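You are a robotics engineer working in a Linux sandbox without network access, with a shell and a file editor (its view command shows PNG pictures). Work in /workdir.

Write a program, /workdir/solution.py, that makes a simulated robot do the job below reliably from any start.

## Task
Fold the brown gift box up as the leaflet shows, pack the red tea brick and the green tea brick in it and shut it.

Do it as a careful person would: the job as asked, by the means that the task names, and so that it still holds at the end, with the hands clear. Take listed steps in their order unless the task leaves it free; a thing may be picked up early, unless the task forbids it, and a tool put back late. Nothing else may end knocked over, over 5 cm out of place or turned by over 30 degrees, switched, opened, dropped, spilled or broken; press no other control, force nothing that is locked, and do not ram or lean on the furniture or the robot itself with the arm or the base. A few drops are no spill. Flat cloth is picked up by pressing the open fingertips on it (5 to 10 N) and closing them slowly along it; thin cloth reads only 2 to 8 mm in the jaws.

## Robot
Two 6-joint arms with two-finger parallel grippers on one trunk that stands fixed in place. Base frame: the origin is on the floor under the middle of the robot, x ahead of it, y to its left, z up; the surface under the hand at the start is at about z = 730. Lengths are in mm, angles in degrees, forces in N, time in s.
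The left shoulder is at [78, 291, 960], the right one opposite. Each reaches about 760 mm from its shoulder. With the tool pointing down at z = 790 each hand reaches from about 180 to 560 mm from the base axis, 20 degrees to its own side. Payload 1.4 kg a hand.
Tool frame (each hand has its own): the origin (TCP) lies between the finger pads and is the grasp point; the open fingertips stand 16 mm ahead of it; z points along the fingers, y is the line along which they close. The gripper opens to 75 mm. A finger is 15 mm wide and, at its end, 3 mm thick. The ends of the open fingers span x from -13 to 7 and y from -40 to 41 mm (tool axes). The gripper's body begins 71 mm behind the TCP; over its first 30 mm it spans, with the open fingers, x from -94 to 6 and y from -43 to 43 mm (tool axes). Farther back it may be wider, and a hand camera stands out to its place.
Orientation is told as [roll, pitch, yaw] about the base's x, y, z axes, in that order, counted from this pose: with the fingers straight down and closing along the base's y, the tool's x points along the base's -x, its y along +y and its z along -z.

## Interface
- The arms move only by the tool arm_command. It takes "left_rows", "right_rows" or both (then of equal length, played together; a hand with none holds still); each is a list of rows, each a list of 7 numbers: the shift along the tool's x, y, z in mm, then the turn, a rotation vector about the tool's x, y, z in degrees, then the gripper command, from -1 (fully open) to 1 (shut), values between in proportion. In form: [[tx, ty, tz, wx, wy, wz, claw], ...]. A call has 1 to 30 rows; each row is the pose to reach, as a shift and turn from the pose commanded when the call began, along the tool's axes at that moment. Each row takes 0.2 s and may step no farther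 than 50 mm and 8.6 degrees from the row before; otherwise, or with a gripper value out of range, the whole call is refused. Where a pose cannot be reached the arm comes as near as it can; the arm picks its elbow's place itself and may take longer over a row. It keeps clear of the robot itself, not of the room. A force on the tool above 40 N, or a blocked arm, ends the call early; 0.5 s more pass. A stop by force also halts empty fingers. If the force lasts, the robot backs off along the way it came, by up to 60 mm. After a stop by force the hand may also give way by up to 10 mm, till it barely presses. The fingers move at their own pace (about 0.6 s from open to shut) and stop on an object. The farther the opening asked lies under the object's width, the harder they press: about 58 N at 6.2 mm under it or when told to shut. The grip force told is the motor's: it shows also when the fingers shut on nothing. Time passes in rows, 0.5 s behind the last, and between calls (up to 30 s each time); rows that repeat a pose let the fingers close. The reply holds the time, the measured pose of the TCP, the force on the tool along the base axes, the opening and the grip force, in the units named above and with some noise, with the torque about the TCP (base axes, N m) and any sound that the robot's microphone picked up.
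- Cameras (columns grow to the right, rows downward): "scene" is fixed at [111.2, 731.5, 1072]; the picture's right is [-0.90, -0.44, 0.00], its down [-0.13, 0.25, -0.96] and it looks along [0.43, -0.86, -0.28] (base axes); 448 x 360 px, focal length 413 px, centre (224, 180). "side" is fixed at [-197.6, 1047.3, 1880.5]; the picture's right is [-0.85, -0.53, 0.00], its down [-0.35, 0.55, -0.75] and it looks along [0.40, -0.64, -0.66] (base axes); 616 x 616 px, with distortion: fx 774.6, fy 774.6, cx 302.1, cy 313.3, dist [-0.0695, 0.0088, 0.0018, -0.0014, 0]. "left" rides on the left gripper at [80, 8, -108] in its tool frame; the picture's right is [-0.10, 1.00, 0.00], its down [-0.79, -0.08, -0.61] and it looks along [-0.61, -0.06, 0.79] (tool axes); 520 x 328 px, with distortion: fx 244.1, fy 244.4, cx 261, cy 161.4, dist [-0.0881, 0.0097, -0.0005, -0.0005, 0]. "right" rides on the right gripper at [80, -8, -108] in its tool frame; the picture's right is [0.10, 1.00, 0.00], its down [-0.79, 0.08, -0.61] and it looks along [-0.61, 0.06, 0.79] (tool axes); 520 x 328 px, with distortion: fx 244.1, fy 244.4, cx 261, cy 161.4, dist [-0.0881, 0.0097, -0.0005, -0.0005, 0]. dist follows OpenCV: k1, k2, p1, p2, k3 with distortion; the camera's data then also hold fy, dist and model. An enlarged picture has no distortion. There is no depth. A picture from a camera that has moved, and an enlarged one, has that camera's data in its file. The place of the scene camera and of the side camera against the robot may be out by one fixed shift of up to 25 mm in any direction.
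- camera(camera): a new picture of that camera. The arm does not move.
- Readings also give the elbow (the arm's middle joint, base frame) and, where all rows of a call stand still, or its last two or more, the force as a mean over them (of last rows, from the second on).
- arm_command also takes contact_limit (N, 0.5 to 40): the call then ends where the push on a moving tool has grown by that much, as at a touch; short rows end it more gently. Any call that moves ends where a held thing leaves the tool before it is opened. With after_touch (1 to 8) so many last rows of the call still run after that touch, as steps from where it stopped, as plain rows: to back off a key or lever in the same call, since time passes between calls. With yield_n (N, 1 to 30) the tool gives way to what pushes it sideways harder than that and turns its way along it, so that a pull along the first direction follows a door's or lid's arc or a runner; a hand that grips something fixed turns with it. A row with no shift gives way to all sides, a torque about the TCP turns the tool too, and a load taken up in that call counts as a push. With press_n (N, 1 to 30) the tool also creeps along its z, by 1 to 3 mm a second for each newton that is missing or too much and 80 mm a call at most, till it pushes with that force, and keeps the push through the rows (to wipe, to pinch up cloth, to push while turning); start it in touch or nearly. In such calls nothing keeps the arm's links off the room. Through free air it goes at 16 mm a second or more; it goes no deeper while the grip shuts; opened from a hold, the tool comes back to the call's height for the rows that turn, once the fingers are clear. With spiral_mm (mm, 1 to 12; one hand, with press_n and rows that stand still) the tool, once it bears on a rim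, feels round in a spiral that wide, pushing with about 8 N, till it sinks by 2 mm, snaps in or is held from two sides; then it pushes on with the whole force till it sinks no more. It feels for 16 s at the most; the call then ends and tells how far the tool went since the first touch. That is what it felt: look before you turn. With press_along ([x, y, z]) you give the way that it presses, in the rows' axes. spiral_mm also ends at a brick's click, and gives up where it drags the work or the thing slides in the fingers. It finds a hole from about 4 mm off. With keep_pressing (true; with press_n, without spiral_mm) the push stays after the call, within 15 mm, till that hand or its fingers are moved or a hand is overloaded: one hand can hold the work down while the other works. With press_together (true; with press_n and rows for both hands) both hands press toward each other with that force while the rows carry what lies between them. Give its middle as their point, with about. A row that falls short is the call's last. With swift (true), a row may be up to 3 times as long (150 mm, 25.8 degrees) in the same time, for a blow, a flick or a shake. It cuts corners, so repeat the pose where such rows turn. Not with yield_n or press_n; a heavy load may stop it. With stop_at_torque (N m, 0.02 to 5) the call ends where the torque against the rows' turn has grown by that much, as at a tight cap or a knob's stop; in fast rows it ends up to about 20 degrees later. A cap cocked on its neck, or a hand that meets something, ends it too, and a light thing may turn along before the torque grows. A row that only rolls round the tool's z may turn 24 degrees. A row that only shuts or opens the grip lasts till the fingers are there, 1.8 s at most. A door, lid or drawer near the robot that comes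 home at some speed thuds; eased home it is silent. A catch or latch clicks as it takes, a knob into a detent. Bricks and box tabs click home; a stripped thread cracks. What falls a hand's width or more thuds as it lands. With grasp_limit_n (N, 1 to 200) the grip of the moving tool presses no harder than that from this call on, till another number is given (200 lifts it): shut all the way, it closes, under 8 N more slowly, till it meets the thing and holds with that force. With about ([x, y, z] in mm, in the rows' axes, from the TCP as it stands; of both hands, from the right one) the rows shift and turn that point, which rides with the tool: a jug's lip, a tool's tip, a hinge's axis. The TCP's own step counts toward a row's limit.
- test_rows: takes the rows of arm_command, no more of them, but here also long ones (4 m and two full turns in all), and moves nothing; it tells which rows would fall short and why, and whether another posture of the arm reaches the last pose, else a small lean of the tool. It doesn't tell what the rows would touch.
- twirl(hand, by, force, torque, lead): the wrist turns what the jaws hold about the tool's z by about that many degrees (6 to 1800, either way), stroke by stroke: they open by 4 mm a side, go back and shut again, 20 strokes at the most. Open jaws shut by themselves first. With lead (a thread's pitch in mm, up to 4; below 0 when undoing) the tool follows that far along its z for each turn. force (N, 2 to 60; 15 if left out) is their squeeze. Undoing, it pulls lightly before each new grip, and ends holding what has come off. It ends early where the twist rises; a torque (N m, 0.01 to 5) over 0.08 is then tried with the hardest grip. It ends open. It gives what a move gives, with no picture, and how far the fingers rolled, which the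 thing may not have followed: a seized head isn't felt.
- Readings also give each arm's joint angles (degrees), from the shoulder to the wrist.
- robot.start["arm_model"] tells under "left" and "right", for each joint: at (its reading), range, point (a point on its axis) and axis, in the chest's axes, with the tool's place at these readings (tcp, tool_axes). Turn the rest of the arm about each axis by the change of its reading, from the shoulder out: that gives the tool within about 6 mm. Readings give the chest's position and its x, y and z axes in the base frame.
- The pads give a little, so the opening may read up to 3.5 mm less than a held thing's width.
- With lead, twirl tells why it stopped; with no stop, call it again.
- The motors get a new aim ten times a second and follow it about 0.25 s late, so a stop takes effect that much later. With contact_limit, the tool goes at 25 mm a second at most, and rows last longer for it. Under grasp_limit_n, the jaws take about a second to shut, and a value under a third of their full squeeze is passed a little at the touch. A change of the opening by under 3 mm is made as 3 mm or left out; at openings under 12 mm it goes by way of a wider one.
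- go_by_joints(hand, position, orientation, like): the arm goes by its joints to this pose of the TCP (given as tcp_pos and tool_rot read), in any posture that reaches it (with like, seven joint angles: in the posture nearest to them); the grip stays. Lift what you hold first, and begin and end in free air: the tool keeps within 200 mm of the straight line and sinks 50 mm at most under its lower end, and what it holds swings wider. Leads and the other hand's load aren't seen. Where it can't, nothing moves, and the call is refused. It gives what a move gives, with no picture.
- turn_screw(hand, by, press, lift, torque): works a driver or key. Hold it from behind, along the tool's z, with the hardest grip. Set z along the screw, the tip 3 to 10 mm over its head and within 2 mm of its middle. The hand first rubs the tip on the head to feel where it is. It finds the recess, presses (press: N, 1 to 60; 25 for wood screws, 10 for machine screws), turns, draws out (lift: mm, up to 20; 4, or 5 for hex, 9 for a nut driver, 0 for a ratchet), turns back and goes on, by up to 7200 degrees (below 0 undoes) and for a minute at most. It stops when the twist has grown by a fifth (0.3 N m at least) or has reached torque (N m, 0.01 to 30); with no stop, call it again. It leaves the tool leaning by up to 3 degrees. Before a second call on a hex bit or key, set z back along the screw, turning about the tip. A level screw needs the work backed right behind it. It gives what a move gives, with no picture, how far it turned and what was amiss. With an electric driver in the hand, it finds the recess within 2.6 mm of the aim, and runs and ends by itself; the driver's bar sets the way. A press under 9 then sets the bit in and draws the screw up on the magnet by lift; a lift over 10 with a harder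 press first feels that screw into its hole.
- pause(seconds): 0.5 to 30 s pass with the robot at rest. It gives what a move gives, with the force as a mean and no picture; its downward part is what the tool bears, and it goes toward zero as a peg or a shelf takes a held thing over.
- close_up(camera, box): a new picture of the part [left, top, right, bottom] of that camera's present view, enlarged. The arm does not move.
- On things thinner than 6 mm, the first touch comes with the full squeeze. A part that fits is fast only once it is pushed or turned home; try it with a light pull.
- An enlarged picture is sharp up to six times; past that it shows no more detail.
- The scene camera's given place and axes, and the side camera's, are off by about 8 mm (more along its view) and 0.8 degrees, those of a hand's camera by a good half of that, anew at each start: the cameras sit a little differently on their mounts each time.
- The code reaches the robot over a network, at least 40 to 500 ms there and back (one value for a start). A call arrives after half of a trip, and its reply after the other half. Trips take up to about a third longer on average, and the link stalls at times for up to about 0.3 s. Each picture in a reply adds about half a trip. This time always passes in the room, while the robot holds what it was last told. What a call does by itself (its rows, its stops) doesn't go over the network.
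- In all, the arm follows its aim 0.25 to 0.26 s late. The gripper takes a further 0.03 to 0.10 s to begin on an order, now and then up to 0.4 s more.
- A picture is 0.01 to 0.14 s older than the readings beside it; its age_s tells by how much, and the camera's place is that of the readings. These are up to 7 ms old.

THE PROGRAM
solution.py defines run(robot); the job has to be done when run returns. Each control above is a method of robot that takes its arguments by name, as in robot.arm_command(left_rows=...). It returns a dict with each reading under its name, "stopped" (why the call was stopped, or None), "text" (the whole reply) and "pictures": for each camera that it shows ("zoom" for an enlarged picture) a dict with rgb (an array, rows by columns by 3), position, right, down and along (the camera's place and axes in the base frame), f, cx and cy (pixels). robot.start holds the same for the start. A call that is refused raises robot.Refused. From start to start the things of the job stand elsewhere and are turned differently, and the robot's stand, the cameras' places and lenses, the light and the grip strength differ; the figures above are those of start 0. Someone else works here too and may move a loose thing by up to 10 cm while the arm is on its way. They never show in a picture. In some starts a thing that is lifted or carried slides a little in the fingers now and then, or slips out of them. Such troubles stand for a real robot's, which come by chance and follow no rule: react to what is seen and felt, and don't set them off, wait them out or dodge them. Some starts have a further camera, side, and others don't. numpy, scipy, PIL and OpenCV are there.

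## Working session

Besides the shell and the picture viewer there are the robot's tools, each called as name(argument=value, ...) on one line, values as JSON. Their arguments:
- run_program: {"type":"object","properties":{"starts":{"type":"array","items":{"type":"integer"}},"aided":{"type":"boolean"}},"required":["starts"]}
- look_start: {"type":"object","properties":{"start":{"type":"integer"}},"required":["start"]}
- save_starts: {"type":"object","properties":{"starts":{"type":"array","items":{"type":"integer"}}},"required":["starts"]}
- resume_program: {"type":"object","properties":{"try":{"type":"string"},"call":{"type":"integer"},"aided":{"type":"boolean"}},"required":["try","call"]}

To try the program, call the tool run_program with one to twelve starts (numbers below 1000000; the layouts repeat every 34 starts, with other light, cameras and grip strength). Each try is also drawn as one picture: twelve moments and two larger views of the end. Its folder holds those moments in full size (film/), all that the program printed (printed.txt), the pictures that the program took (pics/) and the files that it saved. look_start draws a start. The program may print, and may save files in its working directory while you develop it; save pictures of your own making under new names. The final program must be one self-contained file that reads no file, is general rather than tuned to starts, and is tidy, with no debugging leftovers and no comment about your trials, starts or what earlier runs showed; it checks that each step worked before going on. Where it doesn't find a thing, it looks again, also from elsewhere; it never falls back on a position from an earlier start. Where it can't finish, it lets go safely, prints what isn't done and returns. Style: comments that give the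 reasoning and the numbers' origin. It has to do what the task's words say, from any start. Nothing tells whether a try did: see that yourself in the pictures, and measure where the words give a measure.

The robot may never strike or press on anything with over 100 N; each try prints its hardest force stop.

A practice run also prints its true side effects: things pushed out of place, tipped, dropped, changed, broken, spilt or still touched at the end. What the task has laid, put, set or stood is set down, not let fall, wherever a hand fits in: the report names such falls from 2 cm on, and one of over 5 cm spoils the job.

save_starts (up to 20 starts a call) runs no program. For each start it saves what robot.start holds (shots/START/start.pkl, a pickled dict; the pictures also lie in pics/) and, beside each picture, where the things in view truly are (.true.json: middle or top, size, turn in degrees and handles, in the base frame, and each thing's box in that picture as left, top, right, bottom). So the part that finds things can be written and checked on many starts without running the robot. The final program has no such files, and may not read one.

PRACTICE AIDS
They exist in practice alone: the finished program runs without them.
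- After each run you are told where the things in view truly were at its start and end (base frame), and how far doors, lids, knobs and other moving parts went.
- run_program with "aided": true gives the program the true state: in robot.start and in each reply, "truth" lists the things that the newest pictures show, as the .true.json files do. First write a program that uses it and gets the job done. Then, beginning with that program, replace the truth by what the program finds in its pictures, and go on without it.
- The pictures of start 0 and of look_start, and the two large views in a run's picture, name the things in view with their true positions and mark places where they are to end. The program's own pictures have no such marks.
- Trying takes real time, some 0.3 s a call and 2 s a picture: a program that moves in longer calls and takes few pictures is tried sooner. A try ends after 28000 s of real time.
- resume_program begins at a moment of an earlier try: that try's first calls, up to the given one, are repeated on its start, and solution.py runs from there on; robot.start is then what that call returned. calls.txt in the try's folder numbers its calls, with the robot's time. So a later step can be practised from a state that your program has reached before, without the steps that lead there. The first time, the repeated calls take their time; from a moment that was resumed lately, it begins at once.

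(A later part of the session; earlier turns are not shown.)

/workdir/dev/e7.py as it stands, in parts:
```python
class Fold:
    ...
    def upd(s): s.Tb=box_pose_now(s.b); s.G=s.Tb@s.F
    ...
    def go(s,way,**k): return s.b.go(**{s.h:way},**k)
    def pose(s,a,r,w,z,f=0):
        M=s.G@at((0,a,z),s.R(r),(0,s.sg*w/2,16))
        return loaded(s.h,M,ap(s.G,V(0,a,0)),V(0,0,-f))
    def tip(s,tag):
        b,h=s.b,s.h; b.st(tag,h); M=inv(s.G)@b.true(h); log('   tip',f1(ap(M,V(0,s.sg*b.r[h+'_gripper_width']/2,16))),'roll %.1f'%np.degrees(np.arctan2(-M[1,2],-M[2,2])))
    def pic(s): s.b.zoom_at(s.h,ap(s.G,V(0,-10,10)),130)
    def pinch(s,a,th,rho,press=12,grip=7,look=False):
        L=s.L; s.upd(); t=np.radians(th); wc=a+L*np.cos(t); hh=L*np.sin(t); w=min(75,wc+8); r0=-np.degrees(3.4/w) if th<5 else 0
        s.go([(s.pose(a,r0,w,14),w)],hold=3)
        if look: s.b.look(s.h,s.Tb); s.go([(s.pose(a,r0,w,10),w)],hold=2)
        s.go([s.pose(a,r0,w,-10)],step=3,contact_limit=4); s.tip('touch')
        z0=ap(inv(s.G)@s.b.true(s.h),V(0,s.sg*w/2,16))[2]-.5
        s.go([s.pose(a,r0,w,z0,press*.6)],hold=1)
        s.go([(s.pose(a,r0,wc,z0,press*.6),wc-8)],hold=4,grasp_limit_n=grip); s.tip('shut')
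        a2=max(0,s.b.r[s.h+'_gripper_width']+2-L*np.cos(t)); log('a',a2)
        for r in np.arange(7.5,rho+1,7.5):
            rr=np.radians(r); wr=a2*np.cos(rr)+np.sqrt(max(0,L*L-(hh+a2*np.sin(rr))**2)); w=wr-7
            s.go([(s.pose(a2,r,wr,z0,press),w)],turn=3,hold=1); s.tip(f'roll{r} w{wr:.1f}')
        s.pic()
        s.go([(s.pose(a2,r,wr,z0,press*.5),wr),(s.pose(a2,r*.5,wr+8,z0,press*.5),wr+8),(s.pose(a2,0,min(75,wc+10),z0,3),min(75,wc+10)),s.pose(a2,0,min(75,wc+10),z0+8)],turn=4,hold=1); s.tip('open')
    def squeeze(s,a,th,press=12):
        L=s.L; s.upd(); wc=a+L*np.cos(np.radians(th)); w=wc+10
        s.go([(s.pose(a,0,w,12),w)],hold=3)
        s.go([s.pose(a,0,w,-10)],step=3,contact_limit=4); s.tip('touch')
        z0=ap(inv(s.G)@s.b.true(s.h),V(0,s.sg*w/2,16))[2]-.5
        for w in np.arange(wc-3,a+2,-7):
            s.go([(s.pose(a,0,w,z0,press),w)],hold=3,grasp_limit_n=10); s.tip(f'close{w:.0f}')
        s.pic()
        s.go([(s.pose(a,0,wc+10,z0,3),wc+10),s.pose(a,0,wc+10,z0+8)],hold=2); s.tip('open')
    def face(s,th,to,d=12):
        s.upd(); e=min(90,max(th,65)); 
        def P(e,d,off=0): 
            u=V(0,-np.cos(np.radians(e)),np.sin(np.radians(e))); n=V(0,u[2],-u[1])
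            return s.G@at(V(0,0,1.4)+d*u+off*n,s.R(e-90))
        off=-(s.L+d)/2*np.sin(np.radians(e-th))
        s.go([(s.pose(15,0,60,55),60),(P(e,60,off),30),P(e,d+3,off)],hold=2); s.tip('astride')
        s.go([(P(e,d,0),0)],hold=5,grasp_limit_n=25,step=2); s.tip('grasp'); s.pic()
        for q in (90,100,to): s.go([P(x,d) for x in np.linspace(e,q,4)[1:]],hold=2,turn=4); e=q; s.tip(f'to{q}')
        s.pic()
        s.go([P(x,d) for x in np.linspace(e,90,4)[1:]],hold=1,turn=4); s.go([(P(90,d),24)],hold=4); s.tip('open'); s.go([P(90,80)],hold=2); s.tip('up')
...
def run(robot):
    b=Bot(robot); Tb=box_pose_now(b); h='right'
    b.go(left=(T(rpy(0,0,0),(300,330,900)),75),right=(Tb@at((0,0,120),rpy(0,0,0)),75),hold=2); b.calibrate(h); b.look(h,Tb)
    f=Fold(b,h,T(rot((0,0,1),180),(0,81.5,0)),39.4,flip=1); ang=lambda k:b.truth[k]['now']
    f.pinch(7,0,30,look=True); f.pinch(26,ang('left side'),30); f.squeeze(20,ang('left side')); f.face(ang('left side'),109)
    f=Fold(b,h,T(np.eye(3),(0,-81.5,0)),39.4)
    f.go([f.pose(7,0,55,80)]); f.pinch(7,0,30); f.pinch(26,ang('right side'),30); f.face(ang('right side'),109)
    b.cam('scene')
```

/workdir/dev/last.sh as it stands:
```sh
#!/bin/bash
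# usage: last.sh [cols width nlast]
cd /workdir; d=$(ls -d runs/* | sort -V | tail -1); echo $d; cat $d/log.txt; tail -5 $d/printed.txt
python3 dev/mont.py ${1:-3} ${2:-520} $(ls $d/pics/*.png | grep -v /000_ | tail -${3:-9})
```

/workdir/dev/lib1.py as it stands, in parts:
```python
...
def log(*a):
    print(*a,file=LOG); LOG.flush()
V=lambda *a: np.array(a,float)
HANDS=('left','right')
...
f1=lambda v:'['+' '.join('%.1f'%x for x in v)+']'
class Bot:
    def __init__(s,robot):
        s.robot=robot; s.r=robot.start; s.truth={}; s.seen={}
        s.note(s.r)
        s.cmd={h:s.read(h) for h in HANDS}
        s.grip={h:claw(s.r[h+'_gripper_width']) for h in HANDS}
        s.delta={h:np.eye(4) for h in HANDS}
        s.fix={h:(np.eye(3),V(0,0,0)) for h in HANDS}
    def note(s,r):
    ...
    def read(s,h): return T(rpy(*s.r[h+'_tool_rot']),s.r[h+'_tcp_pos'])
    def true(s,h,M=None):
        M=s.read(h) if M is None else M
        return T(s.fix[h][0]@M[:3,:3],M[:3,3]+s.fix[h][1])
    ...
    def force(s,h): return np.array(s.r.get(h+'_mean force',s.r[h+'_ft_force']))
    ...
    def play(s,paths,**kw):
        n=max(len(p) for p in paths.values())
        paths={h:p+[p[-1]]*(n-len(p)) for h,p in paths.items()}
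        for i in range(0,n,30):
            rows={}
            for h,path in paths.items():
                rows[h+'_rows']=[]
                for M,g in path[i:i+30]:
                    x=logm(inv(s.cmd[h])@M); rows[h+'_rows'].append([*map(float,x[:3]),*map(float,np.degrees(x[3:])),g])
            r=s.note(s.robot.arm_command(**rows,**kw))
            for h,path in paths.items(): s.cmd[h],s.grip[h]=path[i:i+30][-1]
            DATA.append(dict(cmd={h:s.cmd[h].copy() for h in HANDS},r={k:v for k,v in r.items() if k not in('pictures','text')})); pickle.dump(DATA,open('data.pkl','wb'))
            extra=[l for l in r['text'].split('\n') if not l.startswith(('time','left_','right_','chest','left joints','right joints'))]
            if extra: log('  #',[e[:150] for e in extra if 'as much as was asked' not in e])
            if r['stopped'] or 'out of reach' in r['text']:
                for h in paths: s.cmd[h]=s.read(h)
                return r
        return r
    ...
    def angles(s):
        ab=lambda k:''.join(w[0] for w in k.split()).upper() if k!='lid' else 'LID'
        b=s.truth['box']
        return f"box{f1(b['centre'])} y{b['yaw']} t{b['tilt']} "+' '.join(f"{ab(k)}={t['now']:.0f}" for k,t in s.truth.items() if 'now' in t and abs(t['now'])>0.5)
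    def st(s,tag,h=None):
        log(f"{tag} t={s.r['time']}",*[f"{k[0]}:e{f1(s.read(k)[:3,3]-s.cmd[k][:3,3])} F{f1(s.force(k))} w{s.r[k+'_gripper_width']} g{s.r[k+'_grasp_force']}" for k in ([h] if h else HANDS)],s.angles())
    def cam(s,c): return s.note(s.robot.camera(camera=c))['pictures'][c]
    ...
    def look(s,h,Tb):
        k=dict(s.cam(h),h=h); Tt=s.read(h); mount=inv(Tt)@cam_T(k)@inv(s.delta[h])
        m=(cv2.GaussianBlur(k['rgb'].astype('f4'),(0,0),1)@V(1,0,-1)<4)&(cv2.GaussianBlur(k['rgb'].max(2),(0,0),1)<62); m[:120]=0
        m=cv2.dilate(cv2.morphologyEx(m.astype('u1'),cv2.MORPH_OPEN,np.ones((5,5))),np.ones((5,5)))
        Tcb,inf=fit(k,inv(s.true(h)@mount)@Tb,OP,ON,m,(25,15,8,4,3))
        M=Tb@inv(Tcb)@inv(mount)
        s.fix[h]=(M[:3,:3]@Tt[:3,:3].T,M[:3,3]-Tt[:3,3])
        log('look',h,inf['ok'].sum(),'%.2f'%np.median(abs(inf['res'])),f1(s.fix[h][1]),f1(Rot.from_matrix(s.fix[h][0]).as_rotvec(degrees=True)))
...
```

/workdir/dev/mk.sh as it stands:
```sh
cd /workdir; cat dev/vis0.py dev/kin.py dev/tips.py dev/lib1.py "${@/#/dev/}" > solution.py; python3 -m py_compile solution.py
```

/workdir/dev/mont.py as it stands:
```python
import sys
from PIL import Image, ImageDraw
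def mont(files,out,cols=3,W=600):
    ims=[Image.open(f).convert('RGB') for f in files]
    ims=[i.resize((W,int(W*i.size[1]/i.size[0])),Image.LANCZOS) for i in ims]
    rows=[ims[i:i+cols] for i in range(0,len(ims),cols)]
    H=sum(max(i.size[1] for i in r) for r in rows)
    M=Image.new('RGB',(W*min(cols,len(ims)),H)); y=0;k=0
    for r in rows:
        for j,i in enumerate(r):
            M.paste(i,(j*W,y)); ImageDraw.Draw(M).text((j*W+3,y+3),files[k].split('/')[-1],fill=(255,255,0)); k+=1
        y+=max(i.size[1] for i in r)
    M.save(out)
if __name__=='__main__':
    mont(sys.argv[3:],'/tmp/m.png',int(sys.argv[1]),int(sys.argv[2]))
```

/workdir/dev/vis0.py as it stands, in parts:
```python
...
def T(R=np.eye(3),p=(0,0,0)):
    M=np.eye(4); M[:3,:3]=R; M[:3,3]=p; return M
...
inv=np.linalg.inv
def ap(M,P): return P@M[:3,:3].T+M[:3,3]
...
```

```bash
cd /workdir; dev/last.sh 4 400 12 | sed 's/ t0 / /; s/r:e\[[^]]*\]//' | paste -sd' ' | sed 's/ \+tip/ tip/g; s/roll \(-\?[0-9.]*\) /r\1\n/g'
```

```text
runs/013_start26 cal right 0.31 [-3.1 2.7 -4.9] look right 152 0.10 [-1.7 1.1 -0.2] [0.8 -1.1 4.9] look right 64 0.09 [-1.1 -0.2 1.9] [2.0 -0.9 4.8]   # [] touch t=9.3  F[0.2 0.0 1.0] w54.0 g0.1 box[340.0 -69.0 731.0] y-95.0 tip [0.7 5.7 8.5] r-3.1
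shut t=12.1  F[1.5 2.1 7.3] w39.3 g0.0 box[339.0 -68.0 731.0] y-95.0 tip [-1.5 -1.8 6.3] r-2.6
a 1.8999999999999986 roll7.5 w41.3 t=13.7  F[2.2 0.8 9.4] w33.0 g0.0 box[336.0 -73.0 731.0] y-96.0 tip [0.3 -0.6 5.9] r6.7
roll15.0 w41.2 t=15.3  F[1.9 1.0 9.8] w32.9 g0.0 box[336.0 -73.0 731.0] y-96.0 tip [0.4 -0.6 5.8] r14.4
roll22.5 w41.1 t=16.8  F[1.2 1.0 9.2] w32.8 g0.0 box[336.0 -73.0 731.0] y-96.0 tip [0.4 -0.3 6.0] r21.6
roll30.0 w41.0 t=18.2  F[1.1 0.5 9.7] w32.8 g0.1 box[336.0 -73.0 731.0] y-96.0 tip [0.4 -0.3 6.4] r29.4
open t=21.4  F[-0.3 0.3 -0.3] w56.4 g0.0 box[339.0 -72.0 732.0] y-96.0 tip [0.1 1.9 14.6] r0.0
  # [] touch t=24.5  F[1.0 1.4 2.4] w73.4 g0.1 box[339.0 -72.0 732.0] y-96.0 tip [1.6 26.5 9.4] r-2.9
shut t=27.2  F[0.5 1.3 4.5] w58.2 g0.4 box[339.0 -72.0 732.0] y-96.0 tip [-0.5 17.0 6.2] r-1.4
a 20.800060009616466 roll7.5 w59.9 t=28.9  F[1.8 1.8 9.2] w52.5 g0.0 box[337.0 -77.0 731.0] y-97.0 LS=1 tip [0.3 19.3 5.7] r6.6
roll15.0 w59.1 t=30.4  F[2.4 1.4 7.5] w52.4 g0.1 box[337.0 -77.0 731.0] y-97.0 LS=1 tip [0.6 19.4 5.7] r14.3
roll22.5 w57.8 t=31.8  F[0.3 1.1 7.4] w52.4 g0.1 box[337.0 -77.0 731.0] y-97.0 LS=1 tip [0.4 19.7 6.2] r21.9
roll30.0 w56.0 t=33.3  F[1.1 1.9 6.3] w49.0 g0.1 box[337.0 -76.0 731.0] y-97.0 LS=1 tip [0.8 19.4 6.2] r29.7
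open t=36.4  F[-1.0 -0.2 -0.5] w74.8 g0.1 box[342.0 -76.0 731.0] y-98.0 LS=1 tip [-2.1 21.1 15.4] r0.1
  # [] touch t=39.7  F[-0.7 -0.5 -0.1] w70.7 g0.1 box[342.0 -76.0 731.0] y-98.0 LS=1 tip [-1.4 20.5 6.0] r0.1
close56 t=41.1  F[1.8 1.8 11.7] w58.1 g0.0 box[342.0 -76.0 731.0] y-98.0 LS=1 tip [-1.5 19.0 4.5] r0.5
close49 t=42.6  F[1.7 2.9 12.6] w56.1 g6.6 box[342.0 -75.0 731.0] y-98.0 LS=1 tip [-1.6 18.7 4.7] r1.0
close42 t=44.1  F[2.2 4.0 13.1] w56.1 g6.2 box[341.0 -76.0 731.0] y-98.0 LS=3 tip [-1.5 19.4 4.7] r1.7
close35 t=45.7  F[0.7 2.8 11.0] w35.6 g0.0 box[341.0 -78.0 731.0] y-98.0 tip [-0.9 13.3 4.9] r1.5
close28 t=47.2  F[2.4 3.0 13.0] w30.0 g0.1 box[341.0 -77.0 731.0] y-98.0 tip [-1.2 12.9 5.0] r1.5
open t=48.9  F[-1.2 -0.8 0.4] w68.9 g0.1 box[340.0 -88.0 731.0] y-98.0 tip [-0.5 19.5 14.0] r0.2
  # ['right hand out of reach, approached as far as the arm can: row 6 (row 6: joint 4 at its end (1 is at the shoulder); short by 10.0 mm and 6.0 degrees)'] astride t=51.8  F[1.1 1.3 -0.8] w31.9 g0.1 box[340.0 -88.0 731.0] y-98.0 tip [4.0 -14.1 50.8] r-14.9
  # ['right hand out of reach, approached as far as the arm can: row 9 (row 9: joint 4 at its end (1 is at the shoulder); short by 3.0 mm and 1.0 degrees)'] grasp t=54.3  F[1.6 2.3 -0.5] w0.0 g35.5 box[340.0 -88.0 731.0] y-98.0 tip [3.5 -19.4 35.2] r-17.6
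to90 t=57.2  F[1.6 1.3 -0.5] w0.0 g35.2 box[340.0 -88.0 731.0] y-98.0 tip [-2.2 1.4 11.8] r-0.7
to100 t=58.9  F[1.2 1.2 -0.7] w0.0 g35.5 box[340.0 -88.0 731.0] y-98.0 tip [-2.7 3.4 11.9] r9.2
to109 t=60.5  F[1.3 1.1 -0.5] w0.0 g35.2 box[340.0 -88.0 731.0] y-98.0 tip [-2.2 6.0 11.3] r18.2
open t=64.7  F[-1.4 -1.3 0.4] w23.9 g0.1 box[340.0 -88.0 731.0] y-98.0 tip [-2.7 10.0 15.3] r0.6
up t=66.4  F[0.1 0.1 -0.3] w23.9 g0.0 box[340.0 -88.0 731.0] y-98.0 tip [-0.7 11.7 79.0] r0.1
  # [] touch t=72.3  F[1.8 -0.4 2.4] w54.0 g0.0 box[340.0 -88.0 731.0] y-98.0 tip [1.7 7.6 5.5] r-3.7
shut t=75.0  F[0.1 -1.3 5.9] w38.2 g3.1 box[340.0 -88.0 731.0] y-98.0 RS=1 tip [0.9 0.8 4.7] r-3.1
a 0.8000000000000043 roll7.5 w40.2 t=76.7  F[0.1 -1.0 7.9] w35.6 g6.8 box[339.0 -86.0 731.0] y-97.0 RS=11 tip [1.0 -0.6 4.9] r6.7
roll15.0 w40.2 t=78.2  F[0.0 -1.4 8.3] w34.2 g0.0 box[339.0 -86.0 731.0] y-97.0 tip [1.4 -1.2 4.9] r14.2
roll22.5 w40.1 t=79.6  F[-0.4 -1.2 7.4] w34.0 g0.0 box[339.0 -86.0 731.0] y-97.0 tip [1.8 -1.4 5.5] r22.0
roll30.0 w40.1 t=81.1  F[0.6 -0.2 7.9] w33.9 g0.0 box[339.0 -86.0 731.0] y-97.0 tip [2.1 -1.1 5.9] r29.6
open t=84.2  F[-1.6 0.8 -0.9] w56.6 g0.1 box[339.0 -87.0 731.0] y-97.0 tip [-0.1 -0.8 11.6] r0.6
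  # [] touch t=87.5  F[-0.4 -0.7 0.5] w73.5 g0.0 box[339.0 -87.0 731.0] y-97.0 tip [-0.4 25.2 5.8] r-2.3
shut t=90.2  F[1.8 -2.0 9.6] w62.2 g5.3 box[338.0 -89.0 731.0] y-97.0 tip [-0.6 22.5 5.0] r-2.6
a 24.800060009616466 roll7.5 w63.8 t=91.9  F[0.1 -0.7 8.9] w57.8 g0.1 box[338.0 -89.0 731.0] y-97.0 RS=1 tip [-0.4 22.1 5.1] r7.1
roll15.0 w62.8 t=93.3  F[-0.5 -1.0 8.4] w54.6 g0.0 box[338.0 -90.0 731.0] y-97.0 RS=1 tip [-0.1 21.1 5.2] r14.6
roll22.5 w61.1 t=94.8  F[-0.2 -1.9 6.8] w54.5 g0.1 box[338.0 -90.0 731.0] y-97.0 RS=1 tip [0.3 21.4 6.1] r22.3
roll30.0 w58.9 t=96.3  F[-0.7 -2.9 6.5] w51.2 g0.1 box[338.0 -90.0 731.0] y-97.0 RS=1 tip [0.5 20.6 6.7] r29.7
open t=99.4  F[0.1 0.3 -1.2] w74.6 g0.0 box[337.0 -90.0 732.0] y-97.0 RS=1 tip [0.8 23.4 11.8] r0.3
  # ['stops so far: 1, the hardest at 40 N', 'stopped in row 11 (right hand): the force on the tool passed its limit at 40 N (the readings are from after the stop); the commanded pose is now the m'] astride t=102.2  F[0.4 -2.7 7.4] w49.6 g0.1 box[337.0 -90.0 732.0] y-97.0 RS=1 tip [-8.4 -12.4 22.9] r-23.8
  # ['stops so far: 1, the hardest at 40 N'] grasp t=107.0  F[-0.3 -0.1 0.3] w0.0 g30.9 box[337.0 -90.0 732.0] y-97.0 RS=1 tip [-0.8 -6.9 12.5] r-24.9
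  # ['stops so far: 1, the hardest at 40 N'] to90 t=110.1  F[-1.4 -0.6 0.7] w0.0 g30.3 box[337.0 -90.0 732.0] y-97.0 RS=1 tip [-0.0 1.7 14.6] r-0.8
  # ['stops so far: 1, the hardest at 40 N'] to100 t=111.8  F[-1.0 -0.9 0.3] w0.0 g31.3 box[337.0 -90.0 732.0] y-97.0 RS=1 tip [0.8 3.9 14.3] r8.8
  # ['stops so far: 1, the hardest at 40 N'] to109 t=113.5  F[-1.0 -0.6 0.7] w0.0 g31.4 box[337.0 -90.0 732.0] y-97.0 RS=1 tip [0.5 6.4 13.7] r17.8
  # ['stops so far: 1, the hardest at 40 N']   # ['stops so far: 1, the hardest at 40 N'] open t=117.7  F[0.5 0.1 -0.7] w23.9 g0.1 box[337.0 -90.0 732.0] y-97.0 RS=1 tip [0.2 11.2 13.2] r0.3
  # ['stops so far: 1, the hardest at 40 N'] up t=119.3  F[-0.0 0.2 -0.7] w23.9 g0.1 box[337.0 -90.0 732.0] y-97.0 RS=1 tip [1.3 10.4 79.8] roll 0.3
```

View /tmp/m.png

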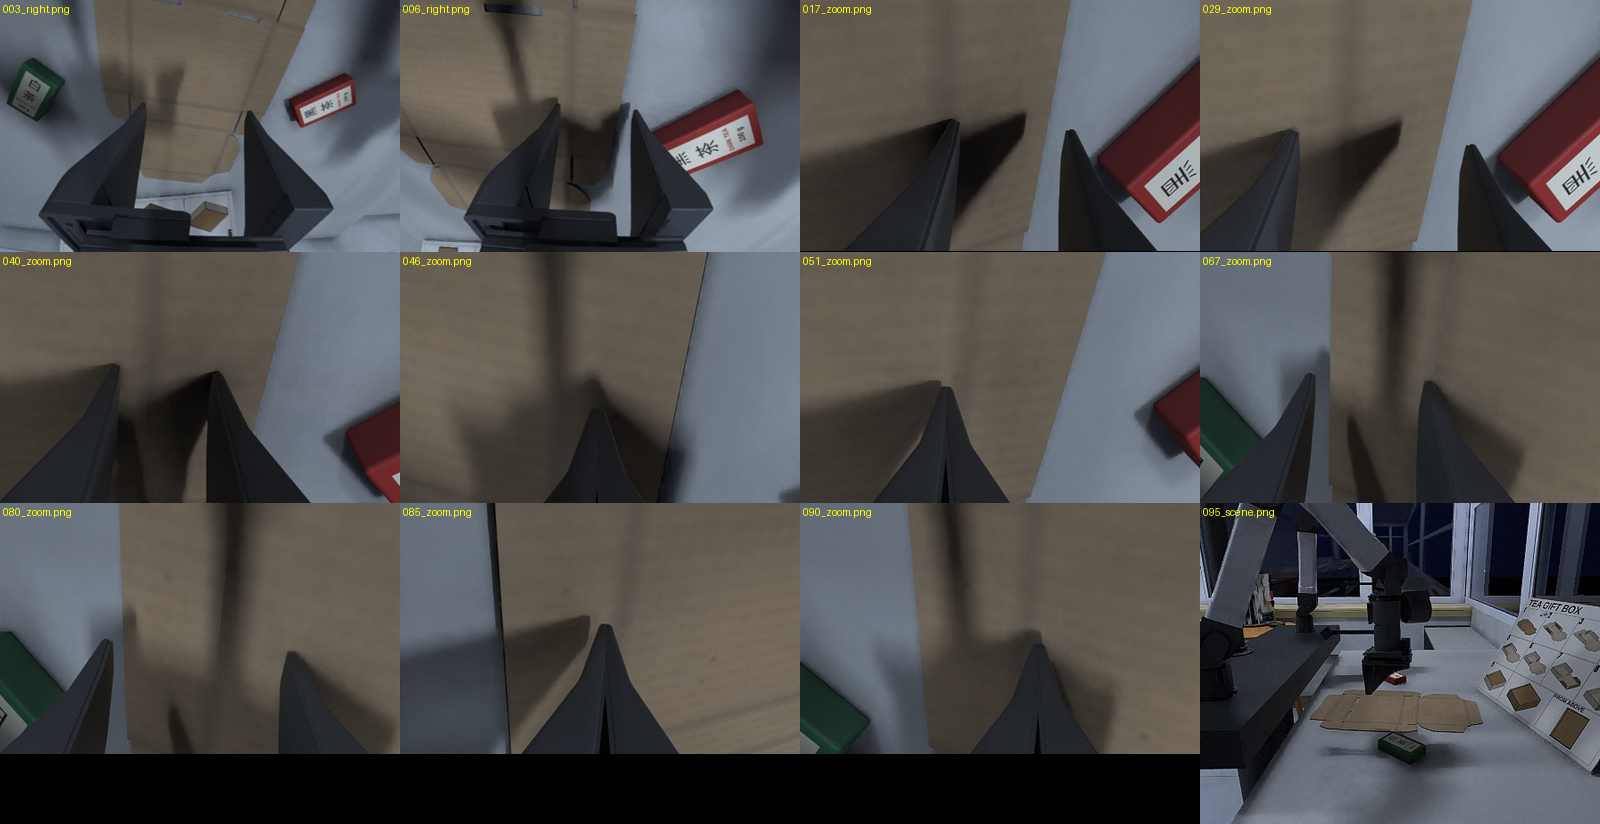

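```bash
cd /workdir; cat runs/009_start0/log.txt | sed 's/ t0 / /'; python3 dev/mont.py 3 520 $(ls runs/009_start0/pics/*zoom.png)
```

```text
look right 135 0.13 [3.0 -6.2 1.4] [-0.7 1.3 0.0]
look right 93 0.18 [0.3 -5.0 0.5] [-1.1 1.2 0.1]
  # []
touch t=9.0 r:e[0.0 0.0 0.0] F[1.1 0.8 0.6] w62.5 g0.0 box[387.0 59.0 731.0] y-91.0 
[[  -0.48  -72.8     5.48]
 [  -1.01 -134.69    1.91]]
press t=10.4 r:e[-0.7 -0.3 6.9] F[-0.6 -0.8 12.8] w62.4 g0.1 box[387.0 59.0 731.0] y-91.0 
shut t=17.5 r:e[-2.4 -2.8 6.7] F[1.8 -1.2 14.1] w38.2 g4.1 box[386.0 54.0 731.0] y-91.0 
roll8 t=20.2 r:e[-1.6 -0.5 6.3] F[-1.2 -2.6 9.5] w35.5 g9.3 box[385.0 56.0 731.0] y-90.0 RS=7
roll16 t=21.9 r:e[-1.8 0.4 6.3] F[-0.1 -1.9 8.0] w35.4 g7.9 box[385.0 56.0 731.0] y-90.0 RS=14
roll24 t=24.1 r:e[-2.6 1.1 6.1] F[-0.8 -0.7 7.4] w35.4 g8.2 box[385.0 56.0 731.0] y-90.0 RS=22
roll32 t=25.8 r:e[-2.1 1.5 6.0] F[-0.4 -1.8 7.5] w35.1 g5.9 box[385.0 56.0 731.0] y-90.0 RS=29
  # ['right hand out of reach, approached as far as the arm can: row 2 (row 2: joint 4 at its end (1 is at the shoulder); short by 2.0 mm and 3.0 degrees)']
roll40 t=27.1 r:e[0.0 0.0 0.0] F[-7.6 -5.6 13.5] w34.9 g5.4 box[387.0 58.0 731.0] y-89.0 RS=31
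open t=30.4 r:e[6.2 -2.6 9.4] F[-0.3 -1.7 13.2] w74.4 g0.0 box[389.0 69.0 731.0] y-87.0 RS=12
  # ['right hand out of reach, approached as far as the arm can: row 2 (row 2: joint 4 at its end (1 is at the shoulder); short by 12.0 mm and 0.0 degrees)']
away t=32.2 r:e[0.0 0.0 0.0] F[2.2 2.1 -1.2] w75.0 g0.0 box[387.0 67.0 732.0] y-87.0 RS=12
5s t=38.1 r:e[0.0 -0.1 0.4] F[2.1 2.1 -0.6] w75.0 g0.1 box[387.0 67.0 732.0] y-87.0 RS=12
```

View /tmp/m.png

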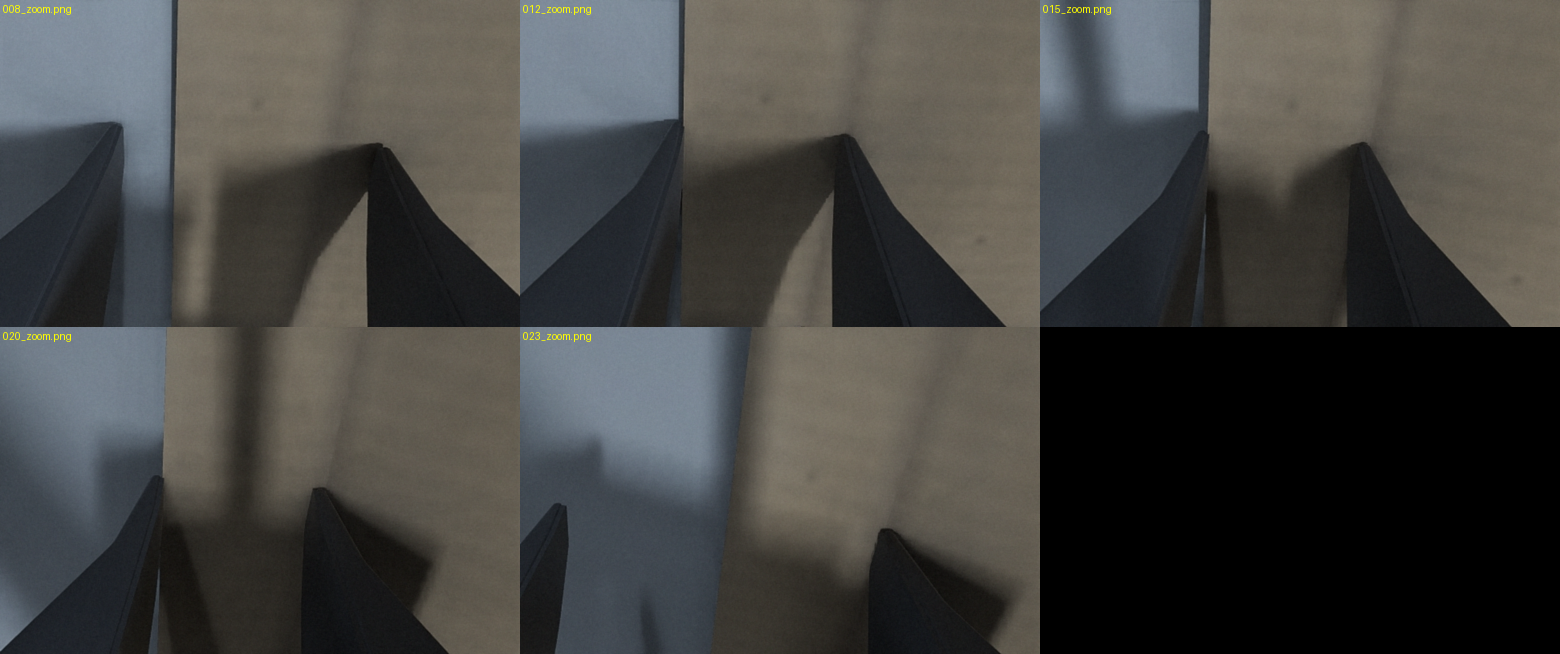

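```bash
cd /workdir; python3 - <<'E'
s=open('dev/e7.py').read()
a=s.index('    def pinch'); b=s.index('    def squeeze')
s=s[:a]+'''    def land(s,a,r0,w,look=False):
        s.go([(s.pose(a,r0,w,16),w)],hold=3)
        if look: s.b.look(s.h,s.Tb)
        s.go([s.pose(a,r0,w,-3)],step=4,hold=1); s.tip('down')
        return ap(inv(s.G)@s.b.true(s.h),V(0,s.sg*w/2,16))[2]
    def pinch(s,a,th,rho,press=14,grip=7,look=False,r0=-5):
        L=s.L; s.upd(); t=np.radians(th); wc=a+L*np.cos(t); hh=L*np.sin(t); w=min(75,wc+8); r0=r0 if th<5 else 0
        z0=s.land(a,r0,w,look)
        s.go([(s.pose(a,r0,wc,z0,press),0)],hold=4,grasp_limit_n=grip); s.tip('shut')
        wc=s.b.r[s.h+'_gripper_width']; a2=wc+2-L*np.cos(t); log('a',a2)
        if a2<5: a=ap(inv(s.G)@s.b.true(s.h),V(0,s.sg*wc/2,16))[1]
        for r in np.arange(10,rho+1,10):
            rr=np.radians(r); wr=a2*np.cos(rr)+np.sqrt(max(0,L*L-(hh+a2*np.sin(rr))**2))-3
            s.go([s.pose(a,r,wr,z0,press)],turn=3,hold=1); s.tip(f'roll{r} w{wr:.1f}')
        s.pic(); w=min(75,wc+10)
        s.go([(s.pose(a,r,wr+6,z0,press*.5),wr+6),(s.pose(a,r*.5,w,z0,press*.5),w),(s.pose(a,0,w,z0,3),w),s.pose(a,0,w,z0+10)],turn=4,hold=1); s.tip('open')
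'''+s[b:]
s=s.replace("""        s.go([(s.pose(a,0,w,12),w)],hold=3)
        s.go([s.pose(a,0,w,-10)],step=3,contact_limit=4); s.tip('touch')
        z0=ap(inv(s.G)@s.b.true(s.h),V(0,s.sg*w/2,16))[2]-.5
""","        z0=s.land(a,0,w)\n").replace("e=min(90,max(th,65))","e=min(90,max(th,s.emin))").replace("s.upd()\n    def upd","s.upd(); s.emin=65\n    def upd")
s=s[:s.index("    f.pinch(7,0,30,look=True)")]+'''    f.pinch(7,0,30,look=True)
    if ang('left side')>5:
        f.pinch(26,ang('left side'),30); f.squeeze(20,ang('left side')); f.emin=75
        if ang('left side')>40: f.face(ang('left side'),109)
    f=Fold(b,h,T(np.eye(3),(0,-81.5,0)),39.4)
    f.go([f.pose(7,0,55,80)]); f.pinch(7,0,30,press=20,grip=9,r0=-6)
    if ang('right side')>5:
        f.pinch(26,ang('right side'),30,press=20)
        if ang('right side')>30: f.face(ang('right side'),109)
    b.cam('scene')
'''
open('dev/e7.py','w').write(s)
s=open('dev/lib1.py').read()
s=s.replace("if extra: log('  #',[e[:150] for e in extra if 'as much as was asked' not in e])","extra=[e[:150] for e in extra if 'as much as was asked' not in e and 'stops so far' not in e]\n            if extra: log('  #',extra)")
s=s.replace("""log(f"{tag} t={s.r['time']}",*[f"{k[0]}:e{f1(s.read(k)[:3,3]-s.cmd[k][:3,3])} F{f1(s.force(k))} w{s.r[k+'_gripper_width']} g{s.r[k+'_grasp_force']}" for k in ([h] if h else HANDS)],s.angles())""",
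"""log(f"{tag} t{s.r['time']:.0f}",*[f"{k[0]}:F{f0(s.force(k))} w{s.r[k+'_gripper_width']} g{s.r[k+'_grasp_force']:.0f}" for k in ([h] if h else HANDS)],s.angles(),*more)""").replace("def st(s,tag,h=None):","def st(s,tag,h=None,*more):")
s=s.replace("""f"box{f1(b['centre'])} y{b['yaw']} t{b['tilt']} \"""","""f"B{f0(b['centre'][:2])}{b['yaw']+90:.0f}{' tilt%d'%b['tilt'] if b['tilt'] else ''} \"""").replace("class Bot","f0=lambda v:'['+' '.join('%.0f'%x for x in v)+']'\nclass Bot")
open('dev/lib1.py','w').write(s)
s=open('dev/e7.py').read()
s=s.replace("b.st(tag,h); M=inv(s.G)@b.true(h); log('   tip',f1(","M=inv(s.G)@b.true(h); b.st(tag,h,'tip',f1(").replace("'roll %.1f'","'r%.1f'")
open('dev/e7.py','w').write(s)
E
dev/mk.sh e7.py
```

```text
(no output)
```

run_program(starts=[26], aided=true)

```text
start 26: the program ran to its end; ended at 47 s after 30 calls; force stops 0; side effects: none; picture: runs/014_start26/film.png
truly, at the start (base frame, mm): brown gift box middle [340.0, -69.0, 731.0], turned -95.0 degrees; red tea brick middle [376.0, 121.0, 741.0], turned -142.0 degrees; brown gift box inside top [341.0, -70.0, 733.0], turned -95.0 degrees; green tea brick middle [397.0, -292.0, 741.0], turned 48.0 degrees; brown gift box right side middle [330.0, -170.0, 731.0], turned to 0.0 degrees (shut 90.0, open 0.0); brown gift box right back ear middle [416.0, -178.0, 731.0], turned to 0.0 degrees (shut 90.0, open 0.0); brown gift box right front ear middle [243.0, -162.0, 731.0], turned to -0.0 degrees (shut 90.0, open 0.0); brown gift box right lid wing middle [500.0, -176.0, 731.0], turned to 0.0 degrees (shut 90.0, open 0.0); brown gift box back wall middle [425.0, -77.0, 731.0], turned to -0.0 degrees (shut 90.0, open 0.0); brown gift box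 front wall middle [254.0, -62.0, 731.0], turned to -0.0 degrees (shut 90.0, open 0.0); brown gift box lid middle [506.0, -85.0, 731.0], turned to 0.0 degrees (shut 90.0, open 0.0); brown gift box wall top middle [231.0, -59.0, 731.0], turned to -0.0 degrees (shut 90.0, open 0.0); brown gift box inner wall middle [208.0, -57.0, 731.0], turned to 0.0 degrees (shut 90.0, open 0.0); brown gift box lid flap middle [582.0, -92.0, 731.0], turned to 0.0 degrees (shut 90.0, open 0.0); brown gift box left side middle [349.0, 31.0, 731.0], turned to 0.0 degrees (shut 90.0, open 0.0); brown gift box left back ear middle [434.0, 23.0, 731.0], turned to 0.0 degrees (shut 90.0, open 0.0)
truly, at the end (base frame, mm): brown gift box middle [341.0, -65.0, 732.0], turned -96.0 degrees; red tea brick middle [376.0, 121.0, 741.0], turned -142.0 degrees; brown gift box inside top [343.0, -66.0, 733.0], turned -96.0 degrees; green tea brick middle [397.0, -292.0, 741.0], turned 48.0 degrees; brown gift box right side middle [331.0, -166.0, 736.0], turned to 12.4 degrees (shut 90.0, open 0.0); brown gift box right back ear middle [416.0, -174.0, 736.0], turned to 0.2 degrees (shut 90.0, open 0.0); brown gift box right front ear middle [244.0, -156.0, 736.0], turned to 0.0 degrees (shut 90.0, open 0.0); brown gift box back wall middle [427.0, -74.0, 732.0], turned to 0.0 degrees (shut 90.0, open 0.0); brown gift box front wall middle [255.0, -57.0, 732.0], turned to 0.4 degrees (shut 90.0, open 0.0); brown gift box wall top middle [232.0, -54.0, 732.0], turned to -0.0 degrees (shut 90.0, open 0.0); brown gift box inner wall middle [210.0, -52.0, 732.0], turned to -0.0 degrees (shut 90.0, open 0.0); brown gift box right lid wing middle [500.0, -174.0, 732.0], turned to 0.0 degrees (shut 90.0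, open 0.0); brown gift box lid middle [507.0, -83.0, 732.0], turned to -0.0 degrees (shut 90.0, open 0.0); brown gift box left side middle [352.0, 35.0, 732.0], turned to 0.1 degrees (shut 90.0, open 0.0); brown gift box left back ear middle [437.0, 26.0, 732.0], turned to 0.1 degrees (shut 90.0, open 0.0); brown gift box left front ear middle [265.0, 44.0, 732.0], turned to 0.5 degrees (shut 90.0, open 0.0)
truly, parts that move: brown gift box right side turns from 90 (shut) to 0 (open) degrees: 0 at the start, 0 to 25.7 on the way, 12.4 at the end; brown gift box right back ear turns from 90 (shut) to 0 (open) degrees: 0 at the start, 0 to 0.3 on the way, 0.2 at the end; brown gift box right front ear turns from 90 (shut) to 0 (open) degrees: -0 at the start, -0 to -0 on the way, 0 at the end; brown gift box right lid wing turns from 90 (shut) to 0 (open) degrees: 0 at the start, 0 to 0 on the way, 0 at the end; brown gift box back wall turns from 90 (shut) to 0 (open) degrees: -0 at the start, -0 to 0.2 on the way, 0 at the end; brown gift box front wall turns from 90 (shut) to 0 (open) degrees: -0 at the start, -0 to 0.4 on the way, 0.4 at the end; brown gift box lid turns from 90 (shut) to 0 (open) degrees: 0 at the start, -0.2 to 0 on the way, -0 at the end; brown gift box wall top turns from 90 (shut) to 0 (open) degrees: -0 at the start, -0 to -0 on the way, -0 at the end
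```

```bash
cd /workdir; dev/last.sh 4 400 12
```

```text
runs/014_start26
cal right 0.31 [-3.1 2.7 -4.9]
look right 152 0.09 [-1.8 1.2 -0.2] [0.8 -1.1 4.9]
look right 62 0.09 [-2.0 0.7 1.3] [2.1 -0.8 4.9]
down t8 r:F[-0 -4 14] w53.8 g0 B[340 -69]-5  tip [1.5 6.1 7.0] r-4.4
shut t10 r:F[1 1 12] w31.9 g11 B[340 -67]-5  tip [0.9 -7.9 4.8] r-3.1
a -5.5
roll10 w31.0 t12 r:F[2 2 14] w31.8 g11 B[339 -68]-6 LS=12 tip [0.4 -7.4 5.7] r9.9
roll20 w31.2 t14 r:F[-0 0 4] w0.0 g15 B[339 -61]-6  tip [2.5 -15.6 6.1] r18.4
roll30 w31.5 t16 r:F[1 0 7] w0.0 g15 B[339 -61]-6  tip [2.1 -15.3 6.4] r28.3
open t19 r:F[-0 -1 -1] w41.4 g0 B[342 -63]-6  tip [1.1 -8.2 14.5] r0.3
down t25 r:F[2 1 25] w54.3 g0 B[342 -63]-6  tip [-0.9 5.4 4.2] r-5.2
shut t27 r:F[2 -3 22] w39.8 g10 B[341 -67]-6  tip [-2.0 -1.8 2.7] r-4.7
a 2.3999999999999986
roll10 w38.8 t28 r:F[1 -1 17] w39.2 g8 B[341 -67]-6 RS=15 tip [-0.8 -2.0 3.5] r9.6
roll20 w38.6 t30 r:F[0 0 16] w38.8 g6 B[341 -67]-6 RS=26 tip [-0.1 -1.6 4.0] r19.6
roll30 w38.5 t31 r:F[0 -0 13] w25.1 g0 B[341 -67]-6 RS=7 tip [1.2 -5.5 4.4] r29.7
open t34 r:F[1 1 -0] w49.8 g0 B[341 -69]-6 RS=7 tip [-0.3 -3.7 12.1] r0.7
down t38 r:F[2 -5 19] w72.4 g0 B[341 -69]-6 RS=7 tip [-0.8 23.8 3.8] r0.4
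shut t40 r:F[3 -2 21] w57.5 g11 B[341 -69]-6 RS=7 tip [-1.1 20.1 3.2] r-0.0
a 20.393681625331915
roll10 w55.6 t41 r:F[2 -2 20] w56.3 g5 B[341 -69]-6 RS=24 tip [-0.2 21.0 3.7] r10.9
roll20 w53.8 t42 r:F[1 -2 14] w43.3 g0 B[342 -66]-6 RS=12 tip [0.3 16.2 4.3] r21.1
roll30 w51.1 t44 r:F[-1 -2 5] w15.8 g0 B[342 -68]-6 RS=12 tip [1.8 11.9 5.8] r30.0
open t47 r:F[2 -0 -1] w67.3 g0 B[341 -65]-6 RS=12 tip [-0.7 23.3 11.2] r0.9
```

View /tmp/m.png

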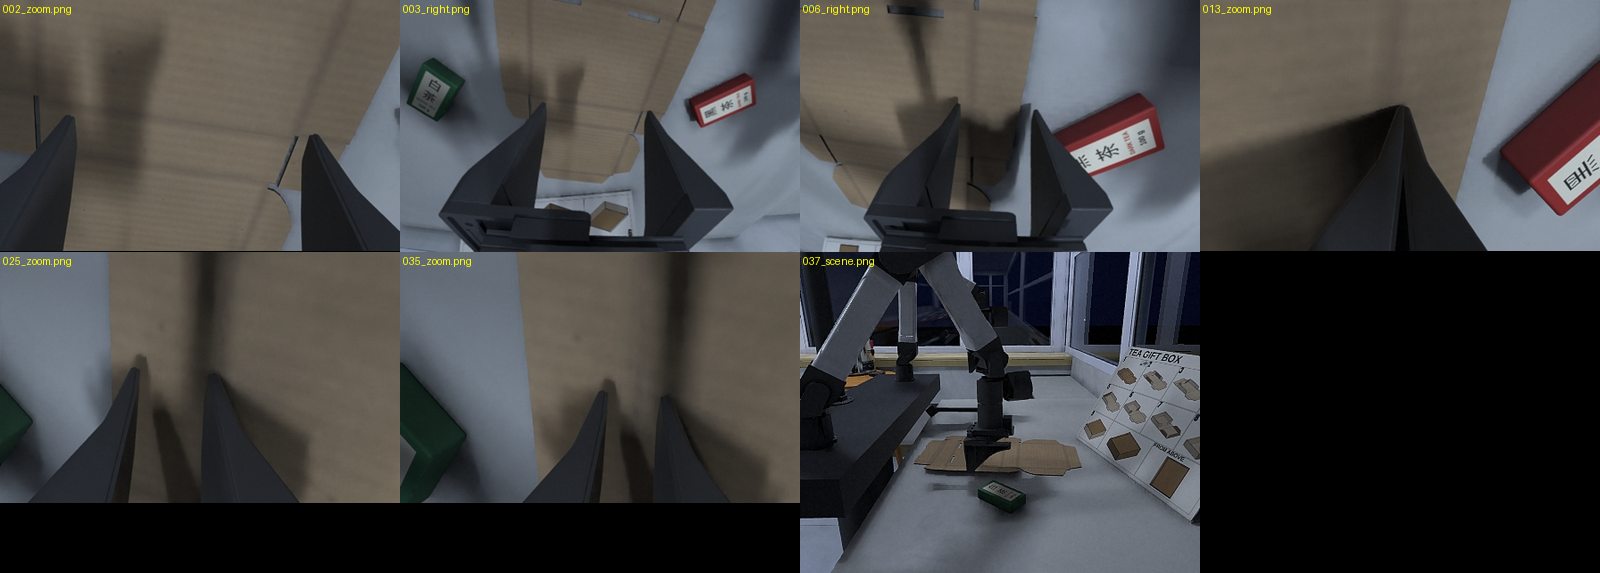

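```bash
cd /workdir; python3 - <<'E'
s=open('dev/e7.py').read()
s=s.replace("f.pinch(7,0,30,look=True)","f.pinch(10,0,30,look=True,press=26,grip=13,r0=-4.5)").replace("f.pinch(26,ang('left side'),30);","f.pinch(26,ang('left side'),30,press=26,grip=13);").replace("f.pinch(7,0,30,press=20,grip=9,r0=-6)","f.pinch(10,0,30,press=26,grip=17,r0=-4.5)").replace("f.pinch(26,ang('right side'),30,press=20)","f.pinch(26,ang('right side'),30,press=26,grip=17)")
open('dev/e7.py','w').write(s)
E
dev/mk.sh e7.py
```

```text
(no output)
```

run_program(starts=[26], aided=true)

```text
start 26: the program ran to its end; ended at 74 s after 47 calls; force stops 0; side effects: none; picture: runs/015_start26/film.png
truly, at the start (base frame, mm): brown gift box middle [340.0, -69.0, 731.0], turned -95.0 degrees; red tea brick middle [376.0, 121.0, 741.0], turned -142.0 degrees; brown gift box inside top [341.0, -70.0, 733.0], turned -95.0 degrees; green tea brick middle [397.0, -292.0, 741.0], turned 48.0 degrees; brown gift box right side middle [330.0, -170.0, 731.0], turned to 0.0 degrees (shut 90.0, open 0.0); brown gift box right back ear middle [416.0, -178.0, 731.0], turned to 0.0 degrees (shut 90.0, open 0.0); brown gift box right front ear middle [243.0, -162.0, 731.0], turned to -0.0 degrees (shut 90.0, open 0.0); brown gift box right lid wing middle [500.0, -176.0, 731.0], turned to 0.0 degrees (shut 90.0, open 0.0); brown gift box back wall middle [425.0, -77.0, 731.0], turned to -0.0 degrees (shut 90.0, open 0.0); brown gift box front wall middle [254.0, -62.0, 731.0], turned to -0.0 degrees (shut 90.0, open 0.0); brown gift box lid middle [506.0, -85.0, 731.0], turned to 0.0 degrees (shut 90.0, open 0.0); brown gift box wall top middle [231.0, -59.0, 731.0], turned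 to -0.0 degrees (shut 90.0, open 0.0); brown gift box inner wall middle [208.0, -57.0, 731.0], turned to 0.0 degrees (shut 90.0, open 0.0); brown gift box lid flap middle [582.0, -92.0, 731.0], turned to 0.0 degrees (shut 90.0, open 0.0); brown gift box left side middle [349.0, 31.0, 731.0], turned to 0.0 degrees (shut 90.0, open 0.0); brown gift box left back ear middle [434.0, 23.0, 731.0], turned to 0.0 degrees (shut 90.0, open 0.0)
truly, at the end (base frame, mm): brown gift box middle [341.0, -111.0, 732.0], turned -93.0 degrees; red tea brick middle [376.0, 121.0, 741.0], turned -142.0 degrees; brown gift box inside top [343.0, -111.0, 733.0], turned -93.0 degrees; green tea brick middle [397.0, -292.0, 741.0], turned 48.0 degrees; brown gift box right side middle [336.0, -211.0, 737.0], turned to 15.8 degrees (shut 90.0, open 0.0); brown gift box right back ear middle [421.0, -215.0, 737.0], turned to 0.1 degrees (shut 90.0, open 0.0); brown gift box right front ear middle [248.0, -206.0, 737.0], turned to 0.4 degrees (shut 90.0, open 0.0); brown gift box back wall middle [427.0, -116.0, 732.0], turned to 0.0 degrees (shut 90.0, open 0.0); brown gift box front wall middle [255.0, -106.0, 732.0], turned to 0.5 degrees (shut 90.0, open 0.0); brown gift box wall top middle [232.0, -105.0, 732.0], turned to -0.0 degrees (shut 90.0, open 0.0); brown gift box inner wall middle [210.0, -103.0, 732.0], turned to -0.0 degrees (shut 90.0, open 0.0); brown gift box right lid wing middle [506.0, -211.0, 732.0], turned to 0.1 degrees (shut 90.0, open 0.0); brown gift box lid middle [508.0, -120.0, 732.0], turned to -0.0 degrees (shut 90.0, open 0.0); brown gift box left side middle [347.0, -12.0, 741.0], turned to 27.7 degrees (shut 90.0, open 0.0); brown gift box left back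 ear middle [432.0, -17.0, 741.0], turned to 0.3 degrees (shut 90.0, open 0.0); brown gift box left front ear middle [260.0, -7.0, 741.0], turned to -0.0 degrees (shut 90.0, open 0.0)
truly, parts that move: brown gift box right side turns from 90 (shut) to 0 (open) degrees: 0 at the start, 0 to 40.2 on the way, 15.8 at the end; brown gift box right back ear turns from 90 (shut) to 0 (open) degrees: 0 at the start, 0 to 0.1 on the way, 0.1 at the end; brown gift box right front ear turns from 90 (shut) to 0 (open) degrees: -0 at the start, -0 to 0.4 on the way, 0.4 at the end; brown gift box right lid wing turns from 90 (shut) to 0 (open) degrees: 0 at the start, 0 to 0.1 on the way, 0.1 at the end; brown gift box back wall turns from 90 (shut) to 0 (open) degrees: -0 at the start, -0 to 0.2 on the way, 0 at the end; brown gift box front wall turns from 90 (shut) to 0 (open) degrees: -0 at the start, -0 to 0.6 on the way, 0.5 at the end; brown gift box lid turns from 90 (shut) to 0 (open) degrees: 0 at the start, -0.2 to 0 on the way, -0 at the end; brown gift box wall top turns from 90 (shut) to 0 (open) degrees: -0 at the start, -0 to -0 on the way, -0 at the end
```

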